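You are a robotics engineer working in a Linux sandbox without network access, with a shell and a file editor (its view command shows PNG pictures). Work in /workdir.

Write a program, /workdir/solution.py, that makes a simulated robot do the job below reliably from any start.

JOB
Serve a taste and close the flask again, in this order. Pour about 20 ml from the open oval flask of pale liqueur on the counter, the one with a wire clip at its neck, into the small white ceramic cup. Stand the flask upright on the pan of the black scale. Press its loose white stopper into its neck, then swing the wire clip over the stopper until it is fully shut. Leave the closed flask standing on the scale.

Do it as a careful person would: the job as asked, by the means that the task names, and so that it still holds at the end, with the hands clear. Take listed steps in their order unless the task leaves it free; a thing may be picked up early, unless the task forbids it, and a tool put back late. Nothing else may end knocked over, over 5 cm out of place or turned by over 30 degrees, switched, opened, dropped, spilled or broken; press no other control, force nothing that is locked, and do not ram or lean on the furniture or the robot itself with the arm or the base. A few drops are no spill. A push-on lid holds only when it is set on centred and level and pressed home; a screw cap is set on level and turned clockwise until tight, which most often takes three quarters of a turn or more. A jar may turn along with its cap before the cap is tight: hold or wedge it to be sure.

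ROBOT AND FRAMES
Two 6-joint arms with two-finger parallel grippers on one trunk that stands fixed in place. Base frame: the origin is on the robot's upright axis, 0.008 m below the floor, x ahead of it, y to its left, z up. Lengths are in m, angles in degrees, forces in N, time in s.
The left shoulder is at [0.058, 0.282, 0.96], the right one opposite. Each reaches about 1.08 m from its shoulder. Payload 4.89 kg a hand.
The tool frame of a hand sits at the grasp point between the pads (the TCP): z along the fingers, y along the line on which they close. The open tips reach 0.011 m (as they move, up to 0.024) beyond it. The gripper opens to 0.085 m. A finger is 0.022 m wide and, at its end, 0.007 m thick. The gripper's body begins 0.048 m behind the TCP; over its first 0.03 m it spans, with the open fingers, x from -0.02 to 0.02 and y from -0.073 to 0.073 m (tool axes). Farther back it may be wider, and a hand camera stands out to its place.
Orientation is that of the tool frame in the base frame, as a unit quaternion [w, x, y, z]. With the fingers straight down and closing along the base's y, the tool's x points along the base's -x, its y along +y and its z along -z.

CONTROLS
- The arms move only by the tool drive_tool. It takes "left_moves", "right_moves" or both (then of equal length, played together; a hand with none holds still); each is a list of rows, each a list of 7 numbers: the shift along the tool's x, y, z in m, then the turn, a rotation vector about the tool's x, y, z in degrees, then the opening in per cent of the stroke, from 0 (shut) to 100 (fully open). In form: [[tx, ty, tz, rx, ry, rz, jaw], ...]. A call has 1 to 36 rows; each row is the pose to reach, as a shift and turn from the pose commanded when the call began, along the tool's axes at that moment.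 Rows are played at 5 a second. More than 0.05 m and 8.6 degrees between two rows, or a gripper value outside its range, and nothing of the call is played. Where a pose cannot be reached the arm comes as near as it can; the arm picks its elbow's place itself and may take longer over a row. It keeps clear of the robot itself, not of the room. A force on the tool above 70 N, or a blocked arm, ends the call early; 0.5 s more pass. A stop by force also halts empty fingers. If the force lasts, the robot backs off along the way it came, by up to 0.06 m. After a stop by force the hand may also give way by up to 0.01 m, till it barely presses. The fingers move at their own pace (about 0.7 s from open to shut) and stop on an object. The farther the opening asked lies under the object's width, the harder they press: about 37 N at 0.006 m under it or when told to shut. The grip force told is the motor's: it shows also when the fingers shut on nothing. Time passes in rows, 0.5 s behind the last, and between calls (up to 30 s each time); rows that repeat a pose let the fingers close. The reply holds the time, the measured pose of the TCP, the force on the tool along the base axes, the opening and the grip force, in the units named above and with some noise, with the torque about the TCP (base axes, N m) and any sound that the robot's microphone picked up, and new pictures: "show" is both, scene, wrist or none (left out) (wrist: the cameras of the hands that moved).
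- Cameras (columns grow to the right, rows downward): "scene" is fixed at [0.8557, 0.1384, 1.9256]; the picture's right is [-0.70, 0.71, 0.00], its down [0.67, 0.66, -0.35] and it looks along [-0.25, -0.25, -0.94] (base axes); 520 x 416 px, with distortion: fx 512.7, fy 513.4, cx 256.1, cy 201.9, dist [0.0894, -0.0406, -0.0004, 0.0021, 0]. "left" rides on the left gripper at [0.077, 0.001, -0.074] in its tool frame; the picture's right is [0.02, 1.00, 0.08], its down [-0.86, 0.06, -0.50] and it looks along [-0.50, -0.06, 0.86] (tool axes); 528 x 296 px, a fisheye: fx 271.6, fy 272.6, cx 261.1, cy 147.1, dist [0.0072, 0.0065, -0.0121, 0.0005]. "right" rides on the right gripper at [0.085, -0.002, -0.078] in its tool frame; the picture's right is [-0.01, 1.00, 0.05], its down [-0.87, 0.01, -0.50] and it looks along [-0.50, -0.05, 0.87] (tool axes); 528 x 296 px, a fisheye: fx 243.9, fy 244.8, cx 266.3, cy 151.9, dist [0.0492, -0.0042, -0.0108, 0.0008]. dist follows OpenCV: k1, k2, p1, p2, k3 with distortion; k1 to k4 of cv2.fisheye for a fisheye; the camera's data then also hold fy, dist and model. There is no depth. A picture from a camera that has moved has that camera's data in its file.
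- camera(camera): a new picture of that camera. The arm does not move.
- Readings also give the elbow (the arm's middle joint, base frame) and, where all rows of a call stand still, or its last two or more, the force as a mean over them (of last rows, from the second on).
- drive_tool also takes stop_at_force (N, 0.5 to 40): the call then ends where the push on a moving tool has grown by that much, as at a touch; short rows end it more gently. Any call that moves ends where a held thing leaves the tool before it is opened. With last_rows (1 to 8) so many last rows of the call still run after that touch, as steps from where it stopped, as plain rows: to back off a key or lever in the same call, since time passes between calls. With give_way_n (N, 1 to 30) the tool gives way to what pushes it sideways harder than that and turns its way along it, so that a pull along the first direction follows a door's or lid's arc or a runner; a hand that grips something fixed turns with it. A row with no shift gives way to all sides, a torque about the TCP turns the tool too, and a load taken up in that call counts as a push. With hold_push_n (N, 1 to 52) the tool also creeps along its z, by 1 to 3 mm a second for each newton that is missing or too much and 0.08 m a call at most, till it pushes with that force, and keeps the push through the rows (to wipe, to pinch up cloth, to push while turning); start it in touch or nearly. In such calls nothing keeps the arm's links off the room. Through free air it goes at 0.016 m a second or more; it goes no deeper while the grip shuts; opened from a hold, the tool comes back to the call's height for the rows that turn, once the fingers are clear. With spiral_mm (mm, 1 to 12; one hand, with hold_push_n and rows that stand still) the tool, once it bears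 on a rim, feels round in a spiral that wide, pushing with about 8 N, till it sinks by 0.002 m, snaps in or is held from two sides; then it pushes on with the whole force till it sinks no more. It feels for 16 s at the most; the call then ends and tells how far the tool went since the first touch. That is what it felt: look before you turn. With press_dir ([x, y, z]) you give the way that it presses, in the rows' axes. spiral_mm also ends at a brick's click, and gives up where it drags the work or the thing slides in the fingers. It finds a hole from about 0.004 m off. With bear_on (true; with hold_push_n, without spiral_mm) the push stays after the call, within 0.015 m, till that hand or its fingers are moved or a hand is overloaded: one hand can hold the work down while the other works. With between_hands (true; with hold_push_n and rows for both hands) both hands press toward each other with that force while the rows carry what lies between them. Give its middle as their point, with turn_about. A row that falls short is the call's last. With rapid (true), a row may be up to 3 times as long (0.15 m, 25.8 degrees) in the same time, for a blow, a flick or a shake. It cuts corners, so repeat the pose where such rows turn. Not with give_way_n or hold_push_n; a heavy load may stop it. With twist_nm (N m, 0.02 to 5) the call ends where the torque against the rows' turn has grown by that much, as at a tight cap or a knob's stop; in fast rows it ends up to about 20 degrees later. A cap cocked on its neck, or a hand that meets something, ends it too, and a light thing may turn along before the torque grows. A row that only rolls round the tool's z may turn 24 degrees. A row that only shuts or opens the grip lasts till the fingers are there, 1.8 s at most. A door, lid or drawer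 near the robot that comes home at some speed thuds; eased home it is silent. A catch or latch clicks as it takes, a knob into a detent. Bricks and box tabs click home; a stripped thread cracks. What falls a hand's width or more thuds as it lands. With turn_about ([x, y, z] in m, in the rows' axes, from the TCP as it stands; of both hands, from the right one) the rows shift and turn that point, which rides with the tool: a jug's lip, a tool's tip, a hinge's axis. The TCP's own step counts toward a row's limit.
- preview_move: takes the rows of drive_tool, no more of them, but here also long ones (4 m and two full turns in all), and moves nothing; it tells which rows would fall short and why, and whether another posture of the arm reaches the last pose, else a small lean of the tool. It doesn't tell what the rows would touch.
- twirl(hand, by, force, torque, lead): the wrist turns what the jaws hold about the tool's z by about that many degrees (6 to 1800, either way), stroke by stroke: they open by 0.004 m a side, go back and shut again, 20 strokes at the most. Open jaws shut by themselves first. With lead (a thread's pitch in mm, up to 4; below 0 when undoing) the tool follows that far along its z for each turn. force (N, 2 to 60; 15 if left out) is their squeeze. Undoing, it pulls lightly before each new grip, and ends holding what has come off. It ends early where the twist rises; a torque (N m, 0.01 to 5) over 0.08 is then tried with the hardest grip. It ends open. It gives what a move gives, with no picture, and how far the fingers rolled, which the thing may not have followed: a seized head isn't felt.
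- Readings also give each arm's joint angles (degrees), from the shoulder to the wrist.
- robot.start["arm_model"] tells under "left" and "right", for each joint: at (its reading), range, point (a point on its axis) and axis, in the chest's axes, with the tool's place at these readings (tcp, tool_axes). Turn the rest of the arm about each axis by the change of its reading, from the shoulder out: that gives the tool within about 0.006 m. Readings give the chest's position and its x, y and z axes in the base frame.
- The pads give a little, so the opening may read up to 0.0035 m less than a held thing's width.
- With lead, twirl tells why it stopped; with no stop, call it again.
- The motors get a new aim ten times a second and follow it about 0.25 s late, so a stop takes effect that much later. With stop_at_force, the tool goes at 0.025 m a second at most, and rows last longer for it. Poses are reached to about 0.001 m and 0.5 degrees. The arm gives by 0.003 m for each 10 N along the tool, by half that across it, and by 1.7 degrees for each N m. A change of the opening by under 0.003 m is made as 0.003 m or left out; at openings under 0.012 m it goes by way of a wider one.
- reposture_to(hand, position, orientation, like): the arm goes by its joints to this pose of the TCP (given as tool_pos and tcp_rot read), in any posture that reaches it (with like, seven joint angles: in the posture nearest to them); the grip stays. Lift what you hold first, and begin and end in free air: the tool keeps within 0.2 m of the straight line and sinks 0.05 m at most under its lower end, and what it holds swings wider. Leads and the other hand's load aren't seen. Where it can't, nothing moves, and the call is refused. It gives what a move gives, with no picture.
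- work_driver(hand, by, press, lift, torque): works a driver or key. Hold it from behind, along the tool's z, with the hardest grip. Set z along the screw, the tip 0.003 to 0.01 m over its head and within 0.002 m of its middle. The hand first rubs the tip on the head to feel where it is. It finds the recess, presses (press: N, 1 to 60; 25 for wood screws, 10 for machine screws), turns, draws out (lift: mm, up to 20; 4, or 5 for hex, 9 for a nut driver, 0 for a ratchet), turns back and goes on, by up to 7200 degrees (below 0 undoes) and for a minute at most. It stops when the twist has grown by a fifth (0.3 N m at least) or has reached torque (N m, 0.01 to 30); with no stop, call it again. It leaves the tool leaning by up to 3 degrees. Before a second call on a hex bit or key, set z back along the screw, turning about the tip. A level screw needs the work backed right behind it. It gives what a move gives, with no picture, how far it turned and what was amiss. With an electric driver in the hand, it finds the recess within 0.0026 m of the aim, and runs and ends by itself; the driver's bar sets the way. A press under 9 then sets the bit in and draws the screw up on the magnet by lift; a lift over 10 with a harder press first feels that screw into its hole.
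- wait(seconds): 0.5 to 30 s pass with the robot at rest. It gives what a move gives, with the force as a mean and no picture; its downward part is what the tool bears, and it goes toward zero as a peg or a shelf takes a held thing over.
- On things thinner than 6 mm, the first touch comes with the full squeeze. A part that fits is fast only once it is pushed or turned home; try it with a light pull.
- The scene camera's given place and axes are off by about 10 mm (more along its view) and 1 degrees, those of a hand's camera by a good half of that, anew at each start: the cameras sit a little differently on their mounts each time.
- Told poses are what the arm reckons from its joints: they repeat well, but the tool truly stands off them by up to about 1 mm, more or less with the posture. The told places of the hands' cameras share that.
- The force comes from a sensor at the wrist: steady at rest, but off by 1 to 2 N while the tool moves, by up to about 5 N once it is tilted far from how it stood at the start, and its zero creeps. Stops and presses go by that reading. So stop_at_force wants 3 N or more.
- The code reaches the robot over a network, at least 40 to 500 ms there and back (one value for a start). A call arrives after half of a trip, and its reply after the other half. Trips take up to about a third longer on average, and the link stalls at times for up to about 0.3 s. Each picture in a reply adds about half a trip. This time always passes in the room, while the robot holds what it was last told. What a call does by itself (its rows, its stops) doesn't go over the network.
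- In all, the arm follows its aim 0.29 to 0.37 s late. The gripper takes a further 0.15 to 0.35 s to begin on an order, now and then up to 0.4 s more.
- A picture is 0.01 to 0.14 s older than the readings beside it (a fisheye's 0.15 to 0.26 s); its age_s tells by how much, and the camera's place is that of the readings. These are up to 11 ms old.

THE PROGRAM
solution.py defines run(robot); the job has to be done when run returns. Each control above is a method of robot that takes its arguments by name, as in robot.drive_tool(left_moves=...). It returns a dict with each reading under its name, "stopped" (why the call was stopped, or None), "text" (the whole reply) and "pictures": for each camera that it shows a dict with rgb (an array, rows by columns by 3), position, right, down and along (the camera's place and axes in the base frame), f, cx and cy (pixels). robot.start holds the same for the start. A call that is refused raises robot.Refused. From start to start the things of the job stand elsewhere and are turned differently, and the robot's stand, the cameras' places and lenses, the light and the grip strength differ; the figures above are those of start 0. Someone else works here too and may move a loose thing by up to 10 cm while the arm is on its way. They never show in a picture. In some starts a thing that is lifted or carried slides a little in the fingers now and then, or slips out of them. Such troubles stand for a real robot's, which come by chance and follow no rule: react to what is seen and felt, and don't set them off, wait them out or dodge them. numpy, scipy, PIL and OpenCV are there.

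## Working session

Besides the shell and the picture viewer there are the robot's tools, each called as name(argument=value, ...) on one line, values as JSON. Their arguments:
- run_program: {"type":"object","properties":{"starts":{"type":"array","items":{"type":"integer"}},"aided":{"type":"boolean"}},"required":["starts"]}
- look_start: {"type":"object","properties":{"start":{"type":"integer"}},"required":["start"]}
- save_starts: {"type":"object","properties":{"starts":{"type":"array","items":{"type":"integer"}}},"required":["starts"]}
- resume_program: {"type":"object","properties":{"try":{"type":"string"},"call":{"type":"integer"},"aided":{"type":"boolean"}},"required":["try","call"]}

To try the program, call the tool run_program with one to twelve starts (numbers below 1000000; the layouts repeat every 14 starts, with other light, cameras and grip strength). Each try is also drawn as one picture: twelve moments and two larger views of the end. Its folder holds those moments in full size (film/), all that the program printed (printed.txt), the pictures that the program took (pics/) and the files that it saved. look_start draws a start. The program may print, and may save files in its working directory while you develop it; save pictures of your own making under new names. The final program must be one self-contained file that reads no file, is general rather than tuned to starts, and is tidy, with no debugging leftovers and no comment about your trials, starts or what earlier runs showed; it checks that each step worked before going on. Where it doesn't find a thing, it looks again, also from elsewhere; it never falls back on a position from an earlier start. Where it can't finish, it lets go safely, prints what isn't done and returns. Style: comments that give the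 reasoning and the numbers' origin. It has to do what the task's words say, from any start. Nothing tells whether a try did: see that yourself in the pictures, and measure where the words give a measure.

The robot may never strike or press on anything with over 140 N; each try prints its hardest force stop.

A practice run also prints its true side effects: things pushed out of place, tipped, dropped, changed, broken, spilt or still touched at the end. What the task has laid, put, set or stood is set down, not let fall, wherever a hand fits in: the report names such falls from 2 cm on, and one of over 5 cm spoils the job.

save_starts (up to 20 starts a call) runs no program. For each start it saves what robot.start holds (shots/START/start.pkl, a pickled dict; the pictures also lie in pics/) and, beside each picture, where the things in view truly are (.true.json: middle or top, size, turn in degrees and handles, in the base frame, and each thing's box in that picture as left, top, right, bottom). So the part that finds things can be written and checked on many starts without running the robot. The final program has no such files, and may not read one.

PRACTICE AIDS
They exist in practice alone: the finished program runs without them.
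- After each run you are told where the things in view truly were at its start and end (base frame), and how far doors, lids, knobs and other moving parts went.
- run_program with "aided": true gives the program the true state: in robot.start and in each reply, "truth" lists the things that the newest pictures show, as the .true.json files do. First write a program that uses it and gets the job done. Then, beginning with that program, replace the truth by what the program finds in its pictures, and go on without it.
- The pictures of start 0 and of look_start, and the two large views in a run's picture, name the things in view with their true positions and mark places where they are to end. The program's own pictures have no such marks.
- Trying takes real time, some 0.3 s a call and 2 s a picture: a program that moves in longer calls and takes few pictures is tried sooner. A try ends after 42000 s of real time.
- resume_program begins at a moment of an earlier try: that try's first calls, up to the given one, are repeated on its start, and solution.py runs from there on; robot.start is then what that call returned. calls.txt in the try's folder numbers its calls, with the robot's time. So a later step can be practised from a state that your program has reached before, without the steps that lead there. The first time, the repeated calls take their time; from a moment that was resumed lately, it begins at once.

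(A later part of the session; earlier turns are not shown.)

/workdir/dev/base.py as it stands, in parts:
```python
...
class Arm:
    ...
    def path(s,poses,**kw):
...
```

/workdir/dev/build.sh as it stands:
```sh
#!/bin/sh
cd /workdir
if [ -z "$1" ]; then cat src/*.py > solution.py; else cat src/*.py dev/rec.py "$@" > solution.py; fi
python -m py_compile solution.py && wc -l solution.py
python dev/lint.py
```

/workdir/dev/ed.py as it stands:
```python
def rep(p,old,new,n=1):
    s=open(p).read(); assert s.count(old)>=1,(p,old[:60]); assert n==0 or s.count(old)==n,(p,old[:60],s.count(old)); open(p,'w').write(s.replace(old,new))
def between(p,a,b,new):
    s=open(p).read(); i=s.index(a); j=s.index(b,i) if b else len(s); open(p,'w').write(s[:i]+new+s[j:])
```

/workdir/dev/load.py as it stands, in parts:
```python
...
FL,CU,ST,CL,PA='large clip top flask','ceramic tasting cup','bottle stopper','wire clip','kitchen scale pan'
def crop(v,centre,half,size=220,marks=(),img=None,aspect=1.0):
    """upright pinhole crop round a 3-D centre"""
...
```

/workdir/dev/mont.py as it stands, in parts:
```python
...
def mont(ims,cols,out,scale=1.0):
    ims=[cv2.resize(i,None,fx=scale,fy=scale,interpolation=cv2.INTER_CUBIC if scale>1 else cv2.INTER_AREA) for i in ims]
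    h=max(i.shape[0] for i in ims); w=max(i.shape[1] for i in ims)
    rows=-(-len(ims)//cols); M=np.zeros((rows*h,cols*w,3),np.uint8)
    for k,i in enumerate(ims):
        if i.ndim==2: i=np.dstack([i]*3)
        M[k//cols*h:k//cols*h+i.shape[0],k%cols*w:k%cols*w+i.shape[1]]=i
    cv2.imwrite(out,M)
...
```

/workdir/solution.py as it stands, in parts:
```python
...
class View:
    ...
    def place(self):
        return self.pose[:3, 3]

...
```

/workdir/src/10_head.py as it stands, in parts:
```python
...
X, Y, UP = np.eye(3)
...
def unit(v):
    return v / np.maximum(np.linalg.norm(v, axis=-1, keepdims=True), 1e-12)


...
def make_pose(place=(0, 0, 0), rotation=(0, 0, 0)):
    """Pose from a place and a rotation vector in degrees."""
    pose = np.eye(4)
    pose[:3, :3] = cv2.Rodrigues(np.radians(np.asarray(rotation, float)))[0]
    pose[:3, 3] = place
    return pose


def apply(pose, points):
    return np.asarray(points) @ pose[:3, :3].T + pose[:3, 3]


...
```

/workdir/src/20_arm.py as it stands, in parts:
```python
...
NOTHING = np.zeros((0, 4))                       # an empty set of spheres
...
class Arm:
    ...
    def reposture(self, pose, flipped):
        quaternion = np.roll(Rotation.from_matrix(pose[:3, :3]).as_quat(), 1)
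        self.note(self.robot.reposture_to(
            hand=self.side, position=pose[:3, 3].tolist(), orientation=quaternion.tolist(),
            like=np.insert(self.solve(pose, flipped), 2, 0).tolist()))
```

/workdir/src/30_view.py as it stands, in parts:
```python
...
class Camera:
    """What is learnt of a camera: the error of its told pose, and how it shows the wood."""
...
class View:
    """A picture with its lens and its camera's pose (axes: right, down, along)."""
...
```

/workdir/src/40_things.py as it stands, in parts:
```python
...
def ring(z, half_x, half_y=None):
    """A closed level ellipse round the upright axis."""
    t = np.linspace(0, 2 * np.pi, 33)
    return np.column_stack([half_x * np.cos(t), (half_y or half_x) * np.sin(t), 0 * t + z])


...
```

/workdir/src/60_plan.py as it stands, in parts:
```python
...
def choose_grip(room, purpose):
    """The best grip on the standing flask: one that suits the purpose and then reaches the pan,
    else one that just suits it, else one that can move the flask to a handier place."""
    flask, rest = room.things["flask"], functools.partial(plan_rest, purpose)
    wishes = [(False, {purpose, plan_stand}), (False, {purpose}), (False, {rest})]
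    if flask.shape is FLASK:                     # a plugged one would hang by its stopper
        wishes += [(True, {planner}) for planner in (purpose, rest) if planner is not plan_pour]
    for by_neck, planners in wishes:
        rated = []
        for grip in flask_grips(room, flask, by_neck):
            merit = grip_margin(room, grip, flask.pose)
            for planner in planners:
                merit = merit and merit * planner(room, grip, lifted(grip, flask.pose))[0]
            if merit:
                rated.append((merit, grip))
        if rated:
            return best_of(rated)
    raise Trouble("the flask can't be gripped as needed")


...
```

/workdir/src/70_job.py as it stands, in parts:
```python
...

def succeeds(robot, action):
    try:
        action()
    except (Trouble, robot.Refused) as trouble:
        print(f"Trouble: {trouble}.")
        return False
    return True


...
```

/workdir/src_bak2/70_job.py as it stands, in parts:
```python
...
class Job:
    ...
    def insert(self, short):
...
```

run_program(starts=[100,101,102,103,104,105,106,107,108,109,110,111])

```text
start 100: the program ran to its end; ended at 530 s after 240 calls; force stops 0; side effects: none; picture: runs/048_start100/film.png
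truly, at the start (base frame, m): large clip top flask middle [0.811, -0.103, 0.949], turned -110.0 degrees; ceramic tasting cup middle [0.676, 0.021, 0.888], turned -44.0 degrees; kitchen scale pan top [0.796, -0.368, 0.876], turned -99.0 degrees; wire clip middle [0.786, -0.095, 1.017], turned to 85.0 degrees (shut 0.0, open 85.0)
truly, at the end (base frame, m): large clip top flask middle [0.767, -0.336, 0.967], turned 146.0 degrees; ceramic tasting cup middle [0.676, 0.021, 0.888], turned -44.0 degrees; kitchen scale pan top [0.796, -0.368, 0.876], turned -99.0 degrees; wire clip middle [0.767, -0.336, 1.058], turned to 0.0 degrees (shut 0.0, open 85.0); bottle stopper middle [0.767, -0.336, 1.061], turned -50.0 degrees; kitchen scale tare button middle [0.684, -0.405, 0.877], slid to -0.0 (shut 0.0, open 0.002); kitchen scale middle [0.778, -0.365, 0.867], turned -99.0 degrees
truly, parts that move: wire clip turns from 0 (shut) to 85 (open) degrees: 85 at the start, -0 to 85 on the way, 0 at the end; kitchen scale tare button slides from 0 (shut) to 2 (open) mm: -0 at the start, -0 to -0 on the way, -0 at the end; top base unit drawer slides from 0 (shut) to 475 (open) mm: 0 at the start, 0 to 0 on the way, 0 at the end
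Done: the cup holds about 20 ml, and the closed flask is on the scale.

start 101: the program ran to its end; ended at 573 s after 251 calls; force stops 0; side effects: none; picture: runs/048_start101/film.png
truly, at the start (base frame, m): large clip top flask middle [0.867, -0.015, 0.948], turned -28.0 degrees; ceramic tasting cup middle [0.877, 0.185, 0.886], turned -133.0 degrees; kitchen scale pan top [0.868, -0.3, 0.875], turned -84.0 degrees; wire clip middle [0.855, -0.038, 1.015], turned to 85.0 degrees (shut 0.0, open 85.0); kitchen scale tare button middle [0.77, -0.366, 0.876], slid to -0.0 (shut 0.0, open 0.002)
truly, at the end (base frame, m): large clip top flask middle [0.832, -0.277, 0.966], turned -40.0 degrees; ceramic tasting cup middle [0.877, 0.185, 0.886], turned -133.0 degrees; kitchen scale pan top [0.868, -0.3, 0.875], turned -84.0 degrees; wire clip middle [0.832, -0.277, 1.057], turned to 0.0 degrees (shut 0.0, open 85.0); bottle stopper middle [0.832, -0.277, 1.059], turned -121.0 degrees; kitchen scale tare button middle [0.77, -0.366, 0.876], slid to -0.0 (shut 0.0, open 0.002)
truly, parts that move: wire clip turns from 0 (shut) to 85 (open) degrees: 85 at the start, -0 to 85 on the way, 0 at the end; kitchen scale tare button slides from 0 (shut) to 2 (open) mm: -0 at the start, -0 to -0 on the way, -0 at the end; top base unit drawer slides from 0 (shut) to 475 (open) mm: 0 at the start, 0 to 0 on the way, 0 at the end; second base unit drawer slides from 0 (shut) to 475 (open) mm: 0 at the start, 0 to 0 on the way, 0 at the end; second top base unit drawer slides from 0 (shut) to 475 (open) mm: 0 at the start, 0 to 0 on the way, 0 at the end; second second base unit drawer slides from 0 (shut) to 475 (open) mm: 0 at the start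, 0 to 0 on the way, 0 at the end
Done: the cup holds about 21 ml, and the closed flask is on the scale.

start 102: the program ran to its end; ended at 628 s after 290 calls; force stops 0; side effects: none; picture: runs/048_start102/film.png
truly, at the start (base frame, m): large clip top flask middle [0.856, -0.079, 0.941], turned 95.0 degrees; ceramic tasting cup middle [0.735, 0.159, 0.879], turned -97.0 degrees; kitchen scale pan top [0.825, -0.227, 0.868], turned -105.0 degrees; wire clip middle [0.882, -0.077, 1.008], turned to 85.0 degrees (shut 0.0, open 85.0); kitchen scale tare button middle [0.71, -0.252, 0.869], slid to -0.0 (shut 0.0, open 0.002); kitchen scale middle [0.807, -0.222, 0.859], turned -105.0 degrees
truly, at the end (base frame, m): large clip top flask middle [0.823, -0.23, 0.959], turned -30.0 degrees; ceramic tasting cup middle [0.681, 0.205, 0.879], turned -98.0 degrees; kitchen scale pan top [0.825, -0.227, 0.868], turned -105.0 degrees; wire clip middle [0.823, -0.23, 1.05], turned to 0.0 degrees (shut 0.0, open 85.0); bottle stopper middle [0.823, -0.23, 1.053], turned -76.0 degrees; kitchen scale tare button middle [0.71, -0.252, 0.869], slid to -0.0 (shut 0.0, open 0.002)
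truly, parts that move: wire clip turns from 0 (shut) to 85 (open) degrees: 85 at the start, -0 to 85 on the way, 0 at the end; kitchen scale tare button slides from 0 (shut) to 2 (open) mm: -0 at the start, -0 to -0 on the way, -0 at the end; top base unit drawer slides from 0 (shut) to 475 (open) mm: 0 at the start, 0 to 0 on the way, 0 at the end; second base unit drawer slides from 0 (shut) to 475 (open) mm: 0 at the start, 0 to 0 on the way, 0 at the end; second top base unit drawer slides from 0 (shut) to 475 (open) mm: 0 at the start, 0 to 0 on the way, 0 at the end; second second base unit drawer slides from 0 (shut) to 475 (open) mm: 0 at the start, 0 to 0 on the way, 0 at the end; third base unit drawer slides from 0 (shut) to 475 (open) mm: 0 at the start, 0 to 0 on the way, 0 at the end
Trouble: the cup is not where it was.
Done: the cup holds about 21 ml, and the closed flask is on the scale.

start 103: the program ran to its end; ended at 545 s after 250 calls; force stops 0; side effects: none; picture: runs/048_start103/film.png
truly, at the start (base frame, m): large clip top flask middle [0.746, 0.111, 0.948], turned 113.0 degrees; ceramic tasting cup middle [0.712, 0.303, 0.886], turned 45.0 degrees; kitchen scale pan top [0.886, -0.159, 0.875], turned -70.0 degrees; wire clip middle [0.77, 0.121, 1.015], turned to 85.0 degrees (shut 0.0, open 85.0); kitchen scale tare button middle [0.807, -0.246, 0.876], slid to -0.0 (shut 0.0, open 0.002)
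truly, at the end (base frame, m): large clip top flask middle [0.854, -0.135, 0.966], turned 146.0 degrees; ceramic tasting cup middle [0.712, 0.303, 0.886], turned 45.0 degrees; kitchen scale pan top [0.886, -0.159, 0.875], turned -70.0 degrees; wire clip middle [0.854, -0.135, 1.057], turned to 0.0 degrees (shut 0.0, open 85.0); bottle stopper middle [0.854, -0.135, 1.06], turned -62.0 degrees
truly, parts that move: wire clip turns from 0 (shut) to 85 (open) degrees: 85 at the start, -0 to 85 on the way, 0 at the end; kitchen scale tare button slides from 0 (shut) to 2 (open) mm: -0 at the start, -0 to -0 on the way, -0 at the end; top base unit drawer slides from 0 (shut) to 475 (open) mm: 0 at the start, 0 to 0 on the way, 0 at the end; second base unit drawer slides from 0 (shut) to 475 (open) mm: 0 at the start, 0 to 0 on the way, 0 at the end; second top base unit drawer slides from 0 (shut) to 475 (open) mm: 0 at the start, 0 to 0 on the way, 0 at the end
Done: the cup holds about 19 ml, and the closed flask is on the scale.

start 104: the program ran to its end; ended at 641 s after 265 calls; force stops 0; side effects: none; picture: runs/048_start104/film.png
truly, at the start (base frame, m): large clip top flask middle [0.778, 0.259, 0.936], turned 66.0 degrees; ceramic tasting cup middle [0.805, 0.381, 0.874], turned -30.0 degrees; kitchen scale pan top [0.843, -0.099, 0.863], turned -73.0 degrees; wire clip middle [0.802, 0.249, 1.003], turned to 85.0 degrees (shut 0.0, open 85.0)
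truly, at the end (base frame, m): large clip top flask middle [0.84, -0.1, 0.954], turned -32.0 degrees; ceramic tasting cup middle [0.805, 0.381, 0.874], turned -30.0 degrees; kitchen scale pan top [0.843, -0.099, 0.863], turned -73.0 degrees; wire clip middle [0.84, -0.1, 1.045], turned to 0.0 degrees (shut 0.0, open 85.0); bottle stopper middle [0.84, -0.1, 1.048], turned -139.0 degrees
truly, parts that move: wire clip turns from 0 (shut) to 85 (open) degrees: 85 at the start, -0 to 85 on the way, 0 at the end; top base unit drawer slides from 0 (shut) to 475 (open) mm: 0 at the start, 0 to 0 on the way, 0 at the end; kitchen scale tare button slides from 0 (shut) to 2 (open) mm: -0 at the start, -0 to -0 on the way, -0 at the end; second top base unit drawer slides from 0 (shut) to 475 (open) mm: 0 at the start, 0 to 0 on the way, 0 at the end
Done: the cup holds about 22 ml, and the closed flask is on the scale.

start 105: the program ran to its end; ended at 568 s after 284 calls; force stops 0; side effects: none; picture: runs/048_start105/film.png
truly, at the start (base frame, m): large clip top flask middle [0.67, 0.141, 0.947], turned -82.0 degrees; ceramic tasting cup middle [0.683, 0.26, 0.885], turned 57.0 degrees; kitchen scale pan top [0.874, -0.194, 0.874], turned -74.0 degrees; wire clip middle [0.644, 0.138, 1.014], turned to 85.0 degrees (shut 0.0, open 85.0); kitchen scale tare button middle [0.789, -0.276, 0.875], slid to -0.0 (shut 0.0, open 0.002)
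truly, at the end (base frame, m): large clip top flask middle [0.836, -0.171, 0.965], turned -36.0 degrees; ceramic tasting cup middle [0.683, 0.26, 0.885], turned 57.0 degrees; kitchen scale pan top [0.874, -0.194, 0.874], turned -74.0 degrees; wire clip middle [0.836, -0.171, 1.055], turned to 0.0 degrees (shut 0.0, open 85.0); bottle stopper middle [0.836, -0.171, 1.058], turned -121.0 degrees
truly, parts that move: wire clip turns from 0 (shut) to 85 (open) degrees: 85 at the start, -0 to 85 on the way, 0 at the end; kitchen scale tare button slides from 0 (shut) to 2 (open) mm: -0 at the start, -0 to -0 on the way, -0 at the end; top base unit drawer slides from 0 (shut) to 475 (open) mm: 0 at the start, 0 to 0 on the way, 0 at the end; second base unit drawer slides from 0 (shut) to 475 (open) mm: 0 at the start, 0 to 0 on the way, 0 at the end; second top base unit drawer slides from 0 (shut) to 475 (open) mm: 0 at the start, 0 to 0 on the way, 0 at the end
Done: the cup holds about 22 ml, and the closed flask is on the scale.

start 106: the program ran to its end; ended at 419 s after 201 calls; force stops 0; side effects: none; picture: runs/048_start106/film.png
truly, at the start (base frame, m): large clip top flask middle [0.741, 0.129, 0.949], turned 17.0 degrees; ceramic tasting cup middle [0.763, 0.278, 0.887], turned -180.0 degrees; kitchen scale pan top [0.891, -0.091, 0.876], turned -80.0 degrees; wire clip middle [0.748, 0.105, 1.016], turned to 85.0 degrees (shut 0.0, open 85.0)
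truly, at the end (base frame, m): large clip top flask middle [0.888, -0.092, 0.967], turned -34.0 degrees; ceramic tasting cup middle [0.763, 0.278, 0.887], turned -180.0 degrees; kitchen scale pan top [0.891, -0.091, 0.876], turned -80.0 degrees; wire clip middle [0.888, -0.092, 1.058], turned to 0.0 degrees (shut 0.0, open 85.0)
truly, parts that move: wire clip turns from 0 (shut) to 85 (open) degrees: 85 at the start, -0 to 85 on the way, 0 at the end; top base unit drawer slides from 0 (shut) to 475 (open) mm: 0 at the start, 0 to 0 on the way, 0 at the end; kitchen scale tare button slides from 0 (shut) to 2 (open) mm: -0 at the start, -0 to -0 on the way, -0 at the end; second top base unit drawer slides from 0 (shut) to 475 (open) mm: 0 at the start, 0 to 0 on the way, 0 at the end; second base unit drawer slides from 0 (shut) to 475 (open) mm: 0 at the start, 0 to 0 on the way, 0 at the end
Done: the cup holds about 21 ml, and the closed flask is on the scale.

start 107: the program ran to its end; ended at 465 s after 214 calls; force stops 0; side effects: none; picture: runs/048_start107/film.png
truly, at the start (base frame, m): large clip top flask middle [0.775, -0.03, 0.951], turned -138.0 degrees; ceramic tasting cup middle [0.765, 0.093, 0.889], turned 79.0 degrees; kitchen scale pan top [0.852, -0.265, 0.878], turned -80.0 degrees; wire clip middle [0.758, -0.011, 1.018], turned to 85.0 degrees (shut 0.0, open 85.0); kitchen scale tare button middle [0.759, -0.337, 0.879], slid to -0.0 (shut 0.0, open 0.002)
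truly, at the end (base frame, m): large clip top flask middle [0.841, -0.259, 0.969], turned 144.0 degrees; ceramic tasting cup middle [0.765, 0.093, 0.889], turned 79.0 degrees; kitchen scale pan top [0.852, -0.265, 0.878], turned -80.0 degrees; wire clip middle [0.841, -0.259, 1.06], turned to 0.0 degrees (shut 0.0, open 85.0); bottle stopper middle [0.841, -0.259, 1.062], turned -45.0 degrees; kitchen scale tare button middle [0.759, -0.337, 0.879], slid to -0.0 (shut 0.0, open 0.002)
truly, parts that move: wire clip turns from 0 (shut) to 85 (open) degrees: 85 at the start, 0 to 85 on the way, 0 at the end; kitchen scale tare button slides from 0 (shut) to 2 (open) mm: -0 at the start, -0 to -0 on the way, -0 at the end; top base unit drawer slides from 0 (shut) to 475 (open) mm: 0 at the start, 0 to 0 on the way, 0 at the end; second base unit drawer slides from 0 (shut) to 475 (open) mm: 0 at the start, 0 to 0 on the way, 0 at the end
Done: the cup holds about 21 ml, and the closed flask is on the scale.

start 108: the program ran to its end; ended at 535 s after 265 calls; force stops 0; side effects: none; picture: runs/048_start108/film.png
truly, at the start (base frame, m): large clip top flask middle [0.764, 0.217, 0.931], turned 85.0 degrees; ceramic tasting cup middle [0.837, 0.368, 0.869], turned 115.0 degrees; kitchen scale pan top [0.899, -0.142, 0.858], turned -74.0 degrees; wire clip middle [0.789, 0.215, 0.998], turned to 85.0 degrees (shut 0.0, open 85.0)
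truly, at the end (base frame, m): large clip top flask middle [0.874, -0.125, 0.949], turned 143.0 degrees; ceramic tasting cup middle [0.837, 0.368, 0.869], turned 115.0 degrees; kitchen scale pan top [0.899, -0.142, 0.858], turned -74.0 degrees; wire clip middle [0.874, -0.125, 1.04], turned to 0.0 degrees (shut 0.0, open 85.0)
truly, parts that move: wire clip turns from 0 (shut) to 85 (open) degrees: 85 at the start, -0 to 85 on the way, 0 at the end; kitchen scale tare button slides from 0 (shut) to 2 (open) mm: -0 at the start, -0 to -0 on the way, -0 at the end; second base unit drawer slides from 0 (shut) to 475 (open) mm: 0 at the start, 0 to 0 on the way, 0 at the end; top base unit drawer slides from 0 (shut) to 475 (open) mm: 0 at the start, 0 to 0 on the way, 0 at the end
Done: the cup holds about 20 ml, and the closed flask is on the scale.

start 109: the program ran to its end; ended at 584 s after 241 calls; force stops 0; side effects: none; picture: runs/048_start109/film.png
truly, at the start (base frame, m): large clip top flask middle [0.804, 0.036, 0.949], turned -66.0 degrees; ceramic tasting cup middle [0.693, 0.247, 0.887], turned 76.0 degrees; kitchen scale pan top [0.836, -0.115, 0.876], turned -67.0 degrees; wire clip middle [0.781, 0.026, 1.016], turned to 85.0 degrees (shut 0.0, open 85.0)
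truly, at the end (base frame, m): large clip top flask middle [0.834, -0.116, 0.967], turned -32.0 degrees; ceramic tasting cup middle [0.693, 0.247, 0.887], turned 76.0 degrees; kitchen scale pan top [0.836, -0.115, 0.876], turned -67.0 degrees; wire clip middle [0.834, -0.116, 1.058], turned to 0.0 degrees (shut 0.0, open 85.0); bottle stopper middle [0.834, -0.116, 1.061], turned -138.0 degrees; kitchen scale tare button middle [0.763, -0.207, 0.877], slid to -0.0 (shut 0.0, open 0.002)
truly, parts that move: wire clip turns from 0 (shut) to 85 (open) degrees: 85 at the start, 0 to 85 on the way, 0 at the end; top base unit drawer slides from 0 (shut) to 475 (open) mm: 0 at the start, 0 to 0 on the way, 0 at the end; kitchen scale tare button slides from 0 (shut) to 2 (open) mm: -0 at the start, -0 to -0 on the way, -0 at the end; second top base unit drawer slides from 0 (shut) to 475 (open) mm: 0 at the start, 0 to 0 on the way, 0 at the end
Done: the cup holds about 21 ml, and the closed flask is on the scale.

start 110: the program ran to its end; ended at 717 s after 279 calls; force stops 0; side effects: none; picture: runs/048_start110/film.png
truly, at the start (base frame, m): large clip top flask middle [0.596, -0.073, 0.938], turned -73.0 degrees; ceramic tasting cup middle [0.58, 0.057, 0.876], turned 160.0 degrees; kitchen scale pan top [0.777, -0.293, 0.865], turned -94.0 degrees; wire clip middle [0.571, -0.081, 1.005], turned to 85.0 degrees (shut 0.0, open 85.0); kitchen scale tare button middle [0.669, -0.34, 0.866], slid to -0.0 (shut 0.0, open 0.002); kitchen scale middle [0.759, -0.292, 0.856], turned -94.0 degrees
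truly, at the end (base frame, m): large clip top flask middle [0.753, -0.272, 0.956], turned -44.0 degrees; ceramic tasting cup middle [0.58, 0.057, 0.876], turned 160.0 degrees; kitchen scale pan top [0.777, -0.293, 0.865], turned -94.0 degrees; wire clip middle [0.753, -0.272, 1.047], turned to 0.0 degrees (shut 0.0, open 85.0); bottle stopper middle [0.753, -0.272, 1.05], turned -59.0 degrees; kitchen scale tare button middle [0.669, -0.34, 0.866], slid to -0.0 (shut 0.0, open 0.002); kitchen scale middle [0.759, -0.292, 0.856], turned -94.0 degrees
truly, parts that move: wire clip turns from 0 (shut) to 85 (open) degrees: 85 at the start, -0 to 85 on the way, 0 at the end; kitchen scale tare button slides from 0 (shut) to 2 (open) mm: -0 at the start, -0 to -0 on the way, -0 at the end; top base unit drawer slides from 0 (shut) to 475 (open) mm: 0 at the start, 0 to 0 on the way, 0 at the end; second base unit drawer slides from 0 (shut) to 475 (open) mm: 0 at the start, 0 to 0 on the way, 0 at the end
Done: the cup holds about 20 ml, and the closed flask is on the scale.

start 111: the program ran to its end; ended at 486 s after 245 calls; force stops 0; side effects: none; picture: runs/048_start111/film.png
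truly, at the start (base frame, m): large clip top flask middle [0.755, 0.12, 0.948], turned -26.0 degrees; ceramic tasting cup middle [0.806, 0.212, 0.887], turned -100.0 degrees; kitchen scale pan top [0.914, -0.108, 0.875], turned -68.0 degrees; wire clip middle [0.743, 0.097, 1.016], turned to 85.0 degrees (shut 0.0, open 85.0)
truly, at the end (base frame, m): large clip top flask middle [0.91, -0.113, 0.966], turned -36.0 degrees; ceramic tasting cup middle [0.806, 0.212, 0.887], turned -100.0 degrees; kitchen scale pan top [0.914, -0.108, 0.875], turned -68.0 degrees; wire clip middle [0.91, -0.113, 1.057], turned to 0.0 degrees (shut 0.0, open 85.0)
truly, parts that move: wire clip turns from 0 (shut) to 85 (open) degrees: 85 at the start, -0 to 85 on the way, 0 at the end; top base unit drawer slides from 0 (shut) to 475 (open) mm: 0 at the start, 0 to 0 on the way, 0 at the end; kitchen scale tare button slides from 0 (shut) to 2 (open) mm: -0 at the start, -0 to -0 on the way, -0 at the end; second top base unit drawer slides from 0 (shut) to 475 (open) mm: 0 at the start, 0 to 0 on the way, 0 at the end; second base unit drawer slides from 0 (shut) to 475 (open) mm: 0 at the start, 0 to 0 on the way, 0 at the end; second second base unit drawer slides from 0 (shut) to 475 (open) mm: 0 at the start, 0 to 0 on the way, 0 at the end
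Done: the cup holds about 20 ml, and the closed flask is on the scale.
```

View /workdir/runs/048_start105/film.png

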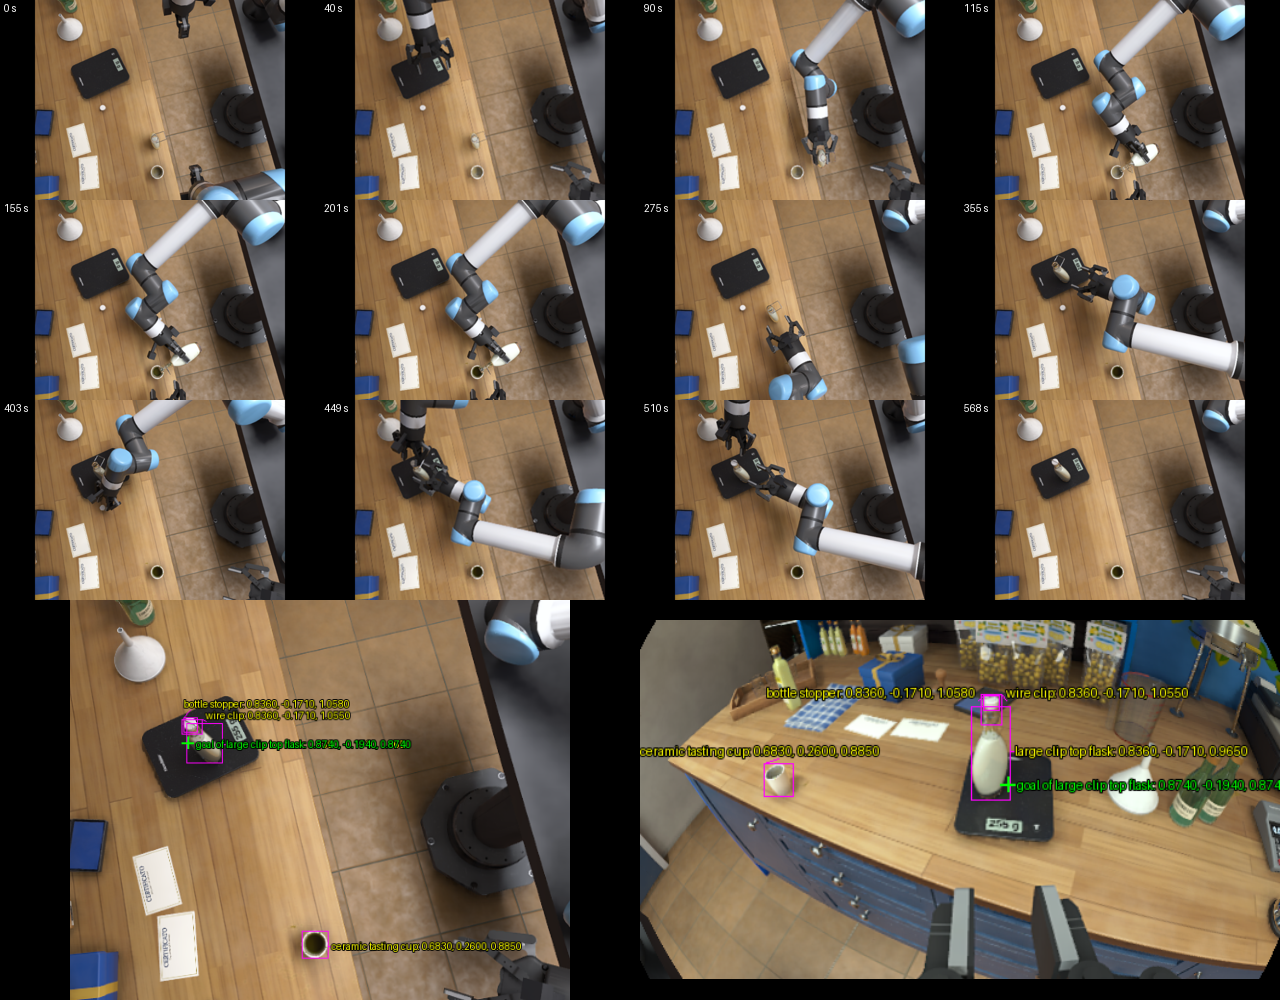

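```bash
cd /workdir; ls runs/048_start106 runs/048_start106/film; ls runs/048_start106/pics | tail -24; tail -30 runs/048_start106/calls.txt | cut -c1-200; cat dev/mont.py
```

```text
runs/048_start106:
calls.txt
film
film.png
pics
printed.txt
solution.py

runs/048_start106/film:
00_0s.png
01_25s.png
02_83s.png
03_103s.png
04_125s.png
05_153s.png
06_171s.png
07_224s.png
08_260s.png
09_307s.png
10_399s.png
11_419s.png
164_right.json
164_right.png
175_left.json
175_left.png
176_right.json
176_right.png
177_left.json
177_left.png
178_right.json
178_right.png
179_scene.json
179_scene.png
183_right.json
183_right.png
215_left.json
215_left.png
216_right.json
216_right.png
217_left.json
217_left.png
218_right.json
218_right.png
219_scene.json
219_scene.png
172 376.8 s drive_tool
173 377.9 s drive_tool
174 379.0 s drive_tool
175 380.1 s drive_tool
176 381.2 s drive_tool
177 382.3 s drive_tool
178 383.4 s drive_tool
179 384.4 s drive_tool
180 385.5 s drive_tool
181 386.6 s drive_tool
182 387.7 s drive_tool
183 388.8 s drive_tool
184 389.9 s drive_tool
185 391.0 s drive_tool
186 392.0 s drive_tool
187 393.1 s drive_tool
188 394.4 s drive_tool
189 396.6 s drive_tool
190 399.1 s drive_tool
191 400.8 s drive_tool
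192 402.6 s drive_tool
193 404.7 s drive_tool
194 406.2 s drive_tool
195 406.3 s camera
196 406.4 s camera
197 408.8 s camera
198 408.9 s camera
199 409.0 s camera
200 413.4 s drive_tool
201 418.6 s drive_tool
import sys,cv2,numpy as np
def mont(ims,cols,out,scale=1.0):
    ims=[cv2.resize(i,None,fx=scale,fy=scale,interpolation=cv2.INTER_CUBIC if scale>1 else cv2.INTER_AREA) for i in ims]
    h=max(i.shape[0] for i in ims); w=max(i.shape[1] for i in ims)
    rows=-(-len(ims)//cols); M=np.zeros((rows*h,cols*w,3),np.uint8)
    for k,i in enumerate(ims):
        if i.ndim==2: i=np.dstack([i]*3)
        M[k//cols*h:k//cols*h+i.shape[0],k%cols*w:k%cols*w+i.shape[1]]=i
    cv2.imwrite(out,M)
if __name__=='__main__':
    mont([cv2.imread(f) for f in sys.argv[4:]],int(sys.argv[2]),sys.argv[1],float(sys.argv[3]))
```

```bash
cd /workdir; export OMP_NUM_THREADS=1; python - <<'E'
import pickle,numpy as np,glob,json,cv2,sys
sys.path.insert(0,'dev')
from load import *
log=pickle.load(open('runs/045_start91/log.pkl','rb'))
T={}
for l in log: T.update({t['name']:t for t in l[2].get('truth') or []})
print(T[PA]); print(T[FL]); print(T[CU])
E={100:(.767,-.336,146,.796,-.368,-99,1.061,.676,.021,.888),101:(.832,-.277,-40,.868,-.3,-84,1.059,.877,.185,.886),102:(.823,-.23,-30,.825,-.227,-105,1.053,.681,.205,.879),103:(.854,-.135,146,.886,-.159,-70,1.06,.712,.303,.886),104:(.84,-.1,-32,.843,-.099,-73,1.048,.805,.381,.874),105:(.836,-.171,-36,.874,-.194,-74,1.058,.683,.26,.885),106:(.888,-.092,-34,.891,-.091,-80,1.061,.763,.278,.887),107:(.841,-.259,144,.852,-.265,-80,1.062,.765,.093,.889),108:(.874,-.125,143,.899,-.142,-74,1.043,.837,.368,.869),109:(.834,-.116,-32,.836,-.115,-67,1.061,.693,.247,.887),110:(.753,-.272,-44,.777,-.293,-94,1.05,.58,.057,.876),111:(.91,-.113,-36,.914,-.108,-68,1.06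,.806,.212,.887)}
ims=[];cups=[]
def view(f):
    p=json.load(open(f[:-4]+'.json')); p['rgb']=cv2.imread(f)[...,::-1]
    if 'f' not in p: p['f']=p['fx']
    return View(Camera((1,1)),p,NOTHING)
for n,e in E.items():
    foot=apply(np.linalg.inv(make_pose((e[3],e[4],0),UP*e[5]))@make_pose((e[0],e[1],0),UP*e[2]),ring(0,0.021,0.013))
    print(n,'foot inside pan edge by mm',np.round((np.array(T[PA]['size'][:2])/2-np.abs(foot[:,:2]).max(0))*1000))
    f=sorted(glob.glob(f'runs/048_start{n}/pics/*_right.png'))[-1]
    im=crop(view(f),(e[0],e[1],e[6]-0.012),0.04,200); cv2.putText(im,str(n),(2,14),0,.5,(0,255,255)); ims.append(im)
    f=sorted(glob.glob(f'runs/048_start{n}/pics/*_left.png'))[-1]
    ims.append(crop(view(f),(e[0],e[1],e[6]-0.02),0.04,200))
mont(ims,6,'/tmp/m.png')
E
```

```text
{'name': 'kitchen scale pan', 'top': [0.874, -0.194, 0.874], 'size': [0.146, 0.14], 'yaw': -74.0}
{'name': 'large clip top flask', 'centre': [0.885, -0.16, 0.965], 'size': [0.071, 0.034, 0.182], 'yaw': 158.0, 'tilt': 0, 'foot_top_z': [0.874, 1.056]}
{'name': 'ceramic tasting cup', 'centre': [0.683, 0.26, 0.885], 'size': [0.05, 0.049, 0.058], 'yaw': 57.0, 'tilt': 0, 'foot_top_z': [0.856, 0.914]}
100 foot inside pan edge by mm [31. 17.]
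101 foot inside pan edge by mm [29. 19.]
102 foot inside pan edge by mm [56. 48.]
103 foot inside pan edge by mm [21. 32.]
104 foot inside pan edge by mm [55. 50.]
105 foot inside pan edge by mm [22. 23.]
106 foot inside pan edge by mm [55. 49.]
107 foot inside pan edge by mm [48. 43.]
108 foot inside pan edge by mm [31. 34.]
109 foot inside pan edge by mm [54. 52.]
110 foot inside pan edge by mm [37. 27.]
111 foot inside pan edge by mm [51. 49.]
```

View /tmp/m.png

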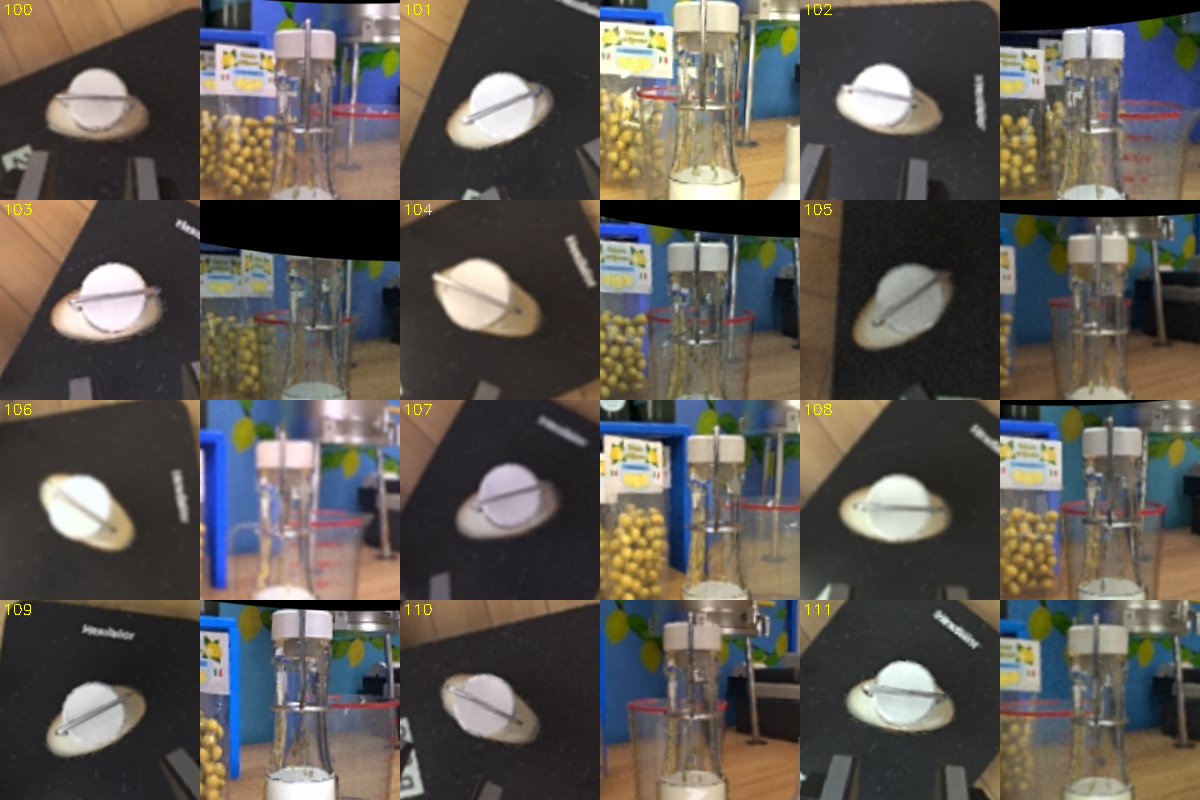

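```bash
cd /workdir; export OMP_NUM_THREADS=1; cat > dev/t_end.py <<'E'
"""usage: t_end.py prefix 'dict n:(flask x,y,stopper z,cup x,y,z)' -> /tmp/m.png with cup, neck from above, neck from the side"""
import sys; sys.path.insert(0,'dev')
from load import *
def view(f):
    p=json.load(open(f[:-4]+'.json')); p['rgb']=cv2.imread(f)[...,::-1]
    if 'f' not in p: p['f']=p['fx']
    return View(Camera((1,1)),p,NOTHING)
ims=[]; only=len(sys.argv)>3
for n,e in eval(sys.argv[2]).items():
    d=f'runs/{sys.argv[1]}_start{n}/pics/'; c=np.array(e[3:]); last=None
    for f in sorted(glob.glob(d+'*_[lr]*.png')):
        p=json.load(open(f[:-4]+'.json')); w=c-p['position']
        if unit(w)@p['along']>0.96 and 0.85<-unit(w)[2]<0.96: last=f
    im=crop(view(last),c+UP*0.015,0.04,200); cv2.putText(im,str(n),(2,14),0,.5,(0,255,255)); ims.append(im)
    if not only:
        for s,dz in(('right',0.012),('left',0.02)): ims.append(crop(view(sorted(glob.glob(d+f'*_{s}.png'))[-1]),(e[0],e[1],e[2]-dz),0.04,200))
mont(ims,6,'/tmp/m.png')
E
python dev/t_end.py 048 "{100:(0,0,0,.676,.021,.888),101:(0,0,0,.877,.185,.886),102:(0,0,0,.681,.205,.879),103:(0,0,0,.712,.303,.886),104:(0,0,0,.805,.381,.874),105:(0,0,0,.683,.26,.885),106:(0,0,0,.763,.278,.887),107:(0,0,0,.765,.093,.889),108:(0,0,0,.837,.368,.869),109:(0,0,0,.693,.247,.887),110:(0,0,0,.58,.057,.876),111:(0,0,0,.806,.212,.887)}" cups
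```

```text
(no output)
```

View /tmp/m.png

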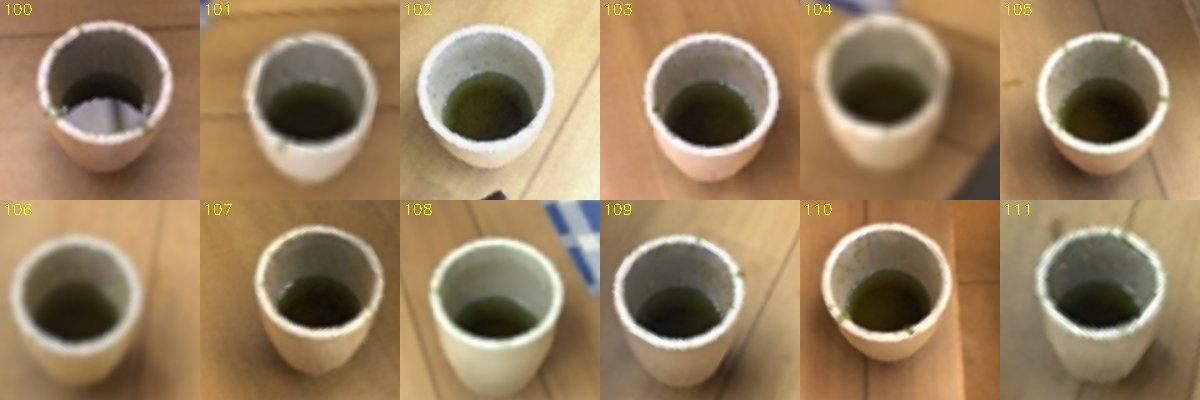

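```bash
cd /workdir; cp solution.py /tmp/solution_048.py; python - <<'E'
import sys; sys.path.insert(0,'dev')
from ed import *
p='src/70_job.py'
rep(p,'''def succeeds(robot, action):
    try:
        action()
    except (Trouble, robot.Refused) as trouble:
''','''def succeeds(action):
    """Whatever goes wrong, a refused call too, the program must not end with its hands full."""
    try:
        action()
    except Exception as trouble:
''')
rep(p,'succeeds(robot, ','succeeds(',3)
rep('src/60_plan.py','''    else one that just suits it, else one that can move the flask to a handier place."""''','''    else one that just suits it, else one that can move the flask to a handier place. The neck
    comes last, since it leaves the flask little room to slide."""''')
E
dev/build.sh; grep -n -i "start \?[0-9]\|trial\|earlier\|debug\|truth\|open(\|pickle\|as measured\|print(" solution.py; python -m pyflakes solution.py 2>&1 | head; tail -32 solution.py
```

```text
1837 solution.py
0 long lines
529:# Sizes as measured in close-ups; each thing's own size is fitted as a factor on them.
1217:        As measured, 2 mm lower they rub on the stopper, and 3 mm higher they slip over the bar."""
1524:        network allows. As measured, a dip of d degrees past the first drop gives d * d / 4 ml,
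1787:                print(f"The {thing.shape.name} has slipped out of the fingers.")
1818:        print(f"Trouble: {trouble}.")
1835:            print("Not done: " + ", ".join(name for name, _ in steps[number:]) + ".")
1837:    print(f"Done: the cup holds about {job.poured:.0f} ml, and the closed flask is on the scale.")
python3.13: No module named pyflakes
            self.lower_flask(pose)
        if self.stopper:
            self.lay_stopper()
        for arm in (self.right, self.left):
            self.room.withdraw(arm)


def succeeds(action):
    """Whatever goes wrong, a refused call too, the program must not end with its hands full."""
    try:
        action()
    except Exception as trouble:
        print(f"Trouble: {trouble}.")
        return False
    return True


def run(robot):
    job = Job(robot)
    steps = [("finding the things", job.room.survey), ("pouring the taste", job.pour),
             ("standing the flask on the scale", job.stand), ("pressing the stopper in", job.plug),
             ("shutting the clip", job.shut_clip), ("leaving the closed flask", job.finish)]
    for number, (_, step) in enumerate(steps):
        for _ in range(TRIES):
            if succeeds(step):
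                break
            succeeds(job.recover)
        else:
            succeeds(job.let_go)
            print("Not done: " + ", ".join(name for name, _ in steps[number:]) + ".")
            return
    print(f"Done: the cup holds about {job.poured:.0f} ml, and the closed flask is on the scale.")
```

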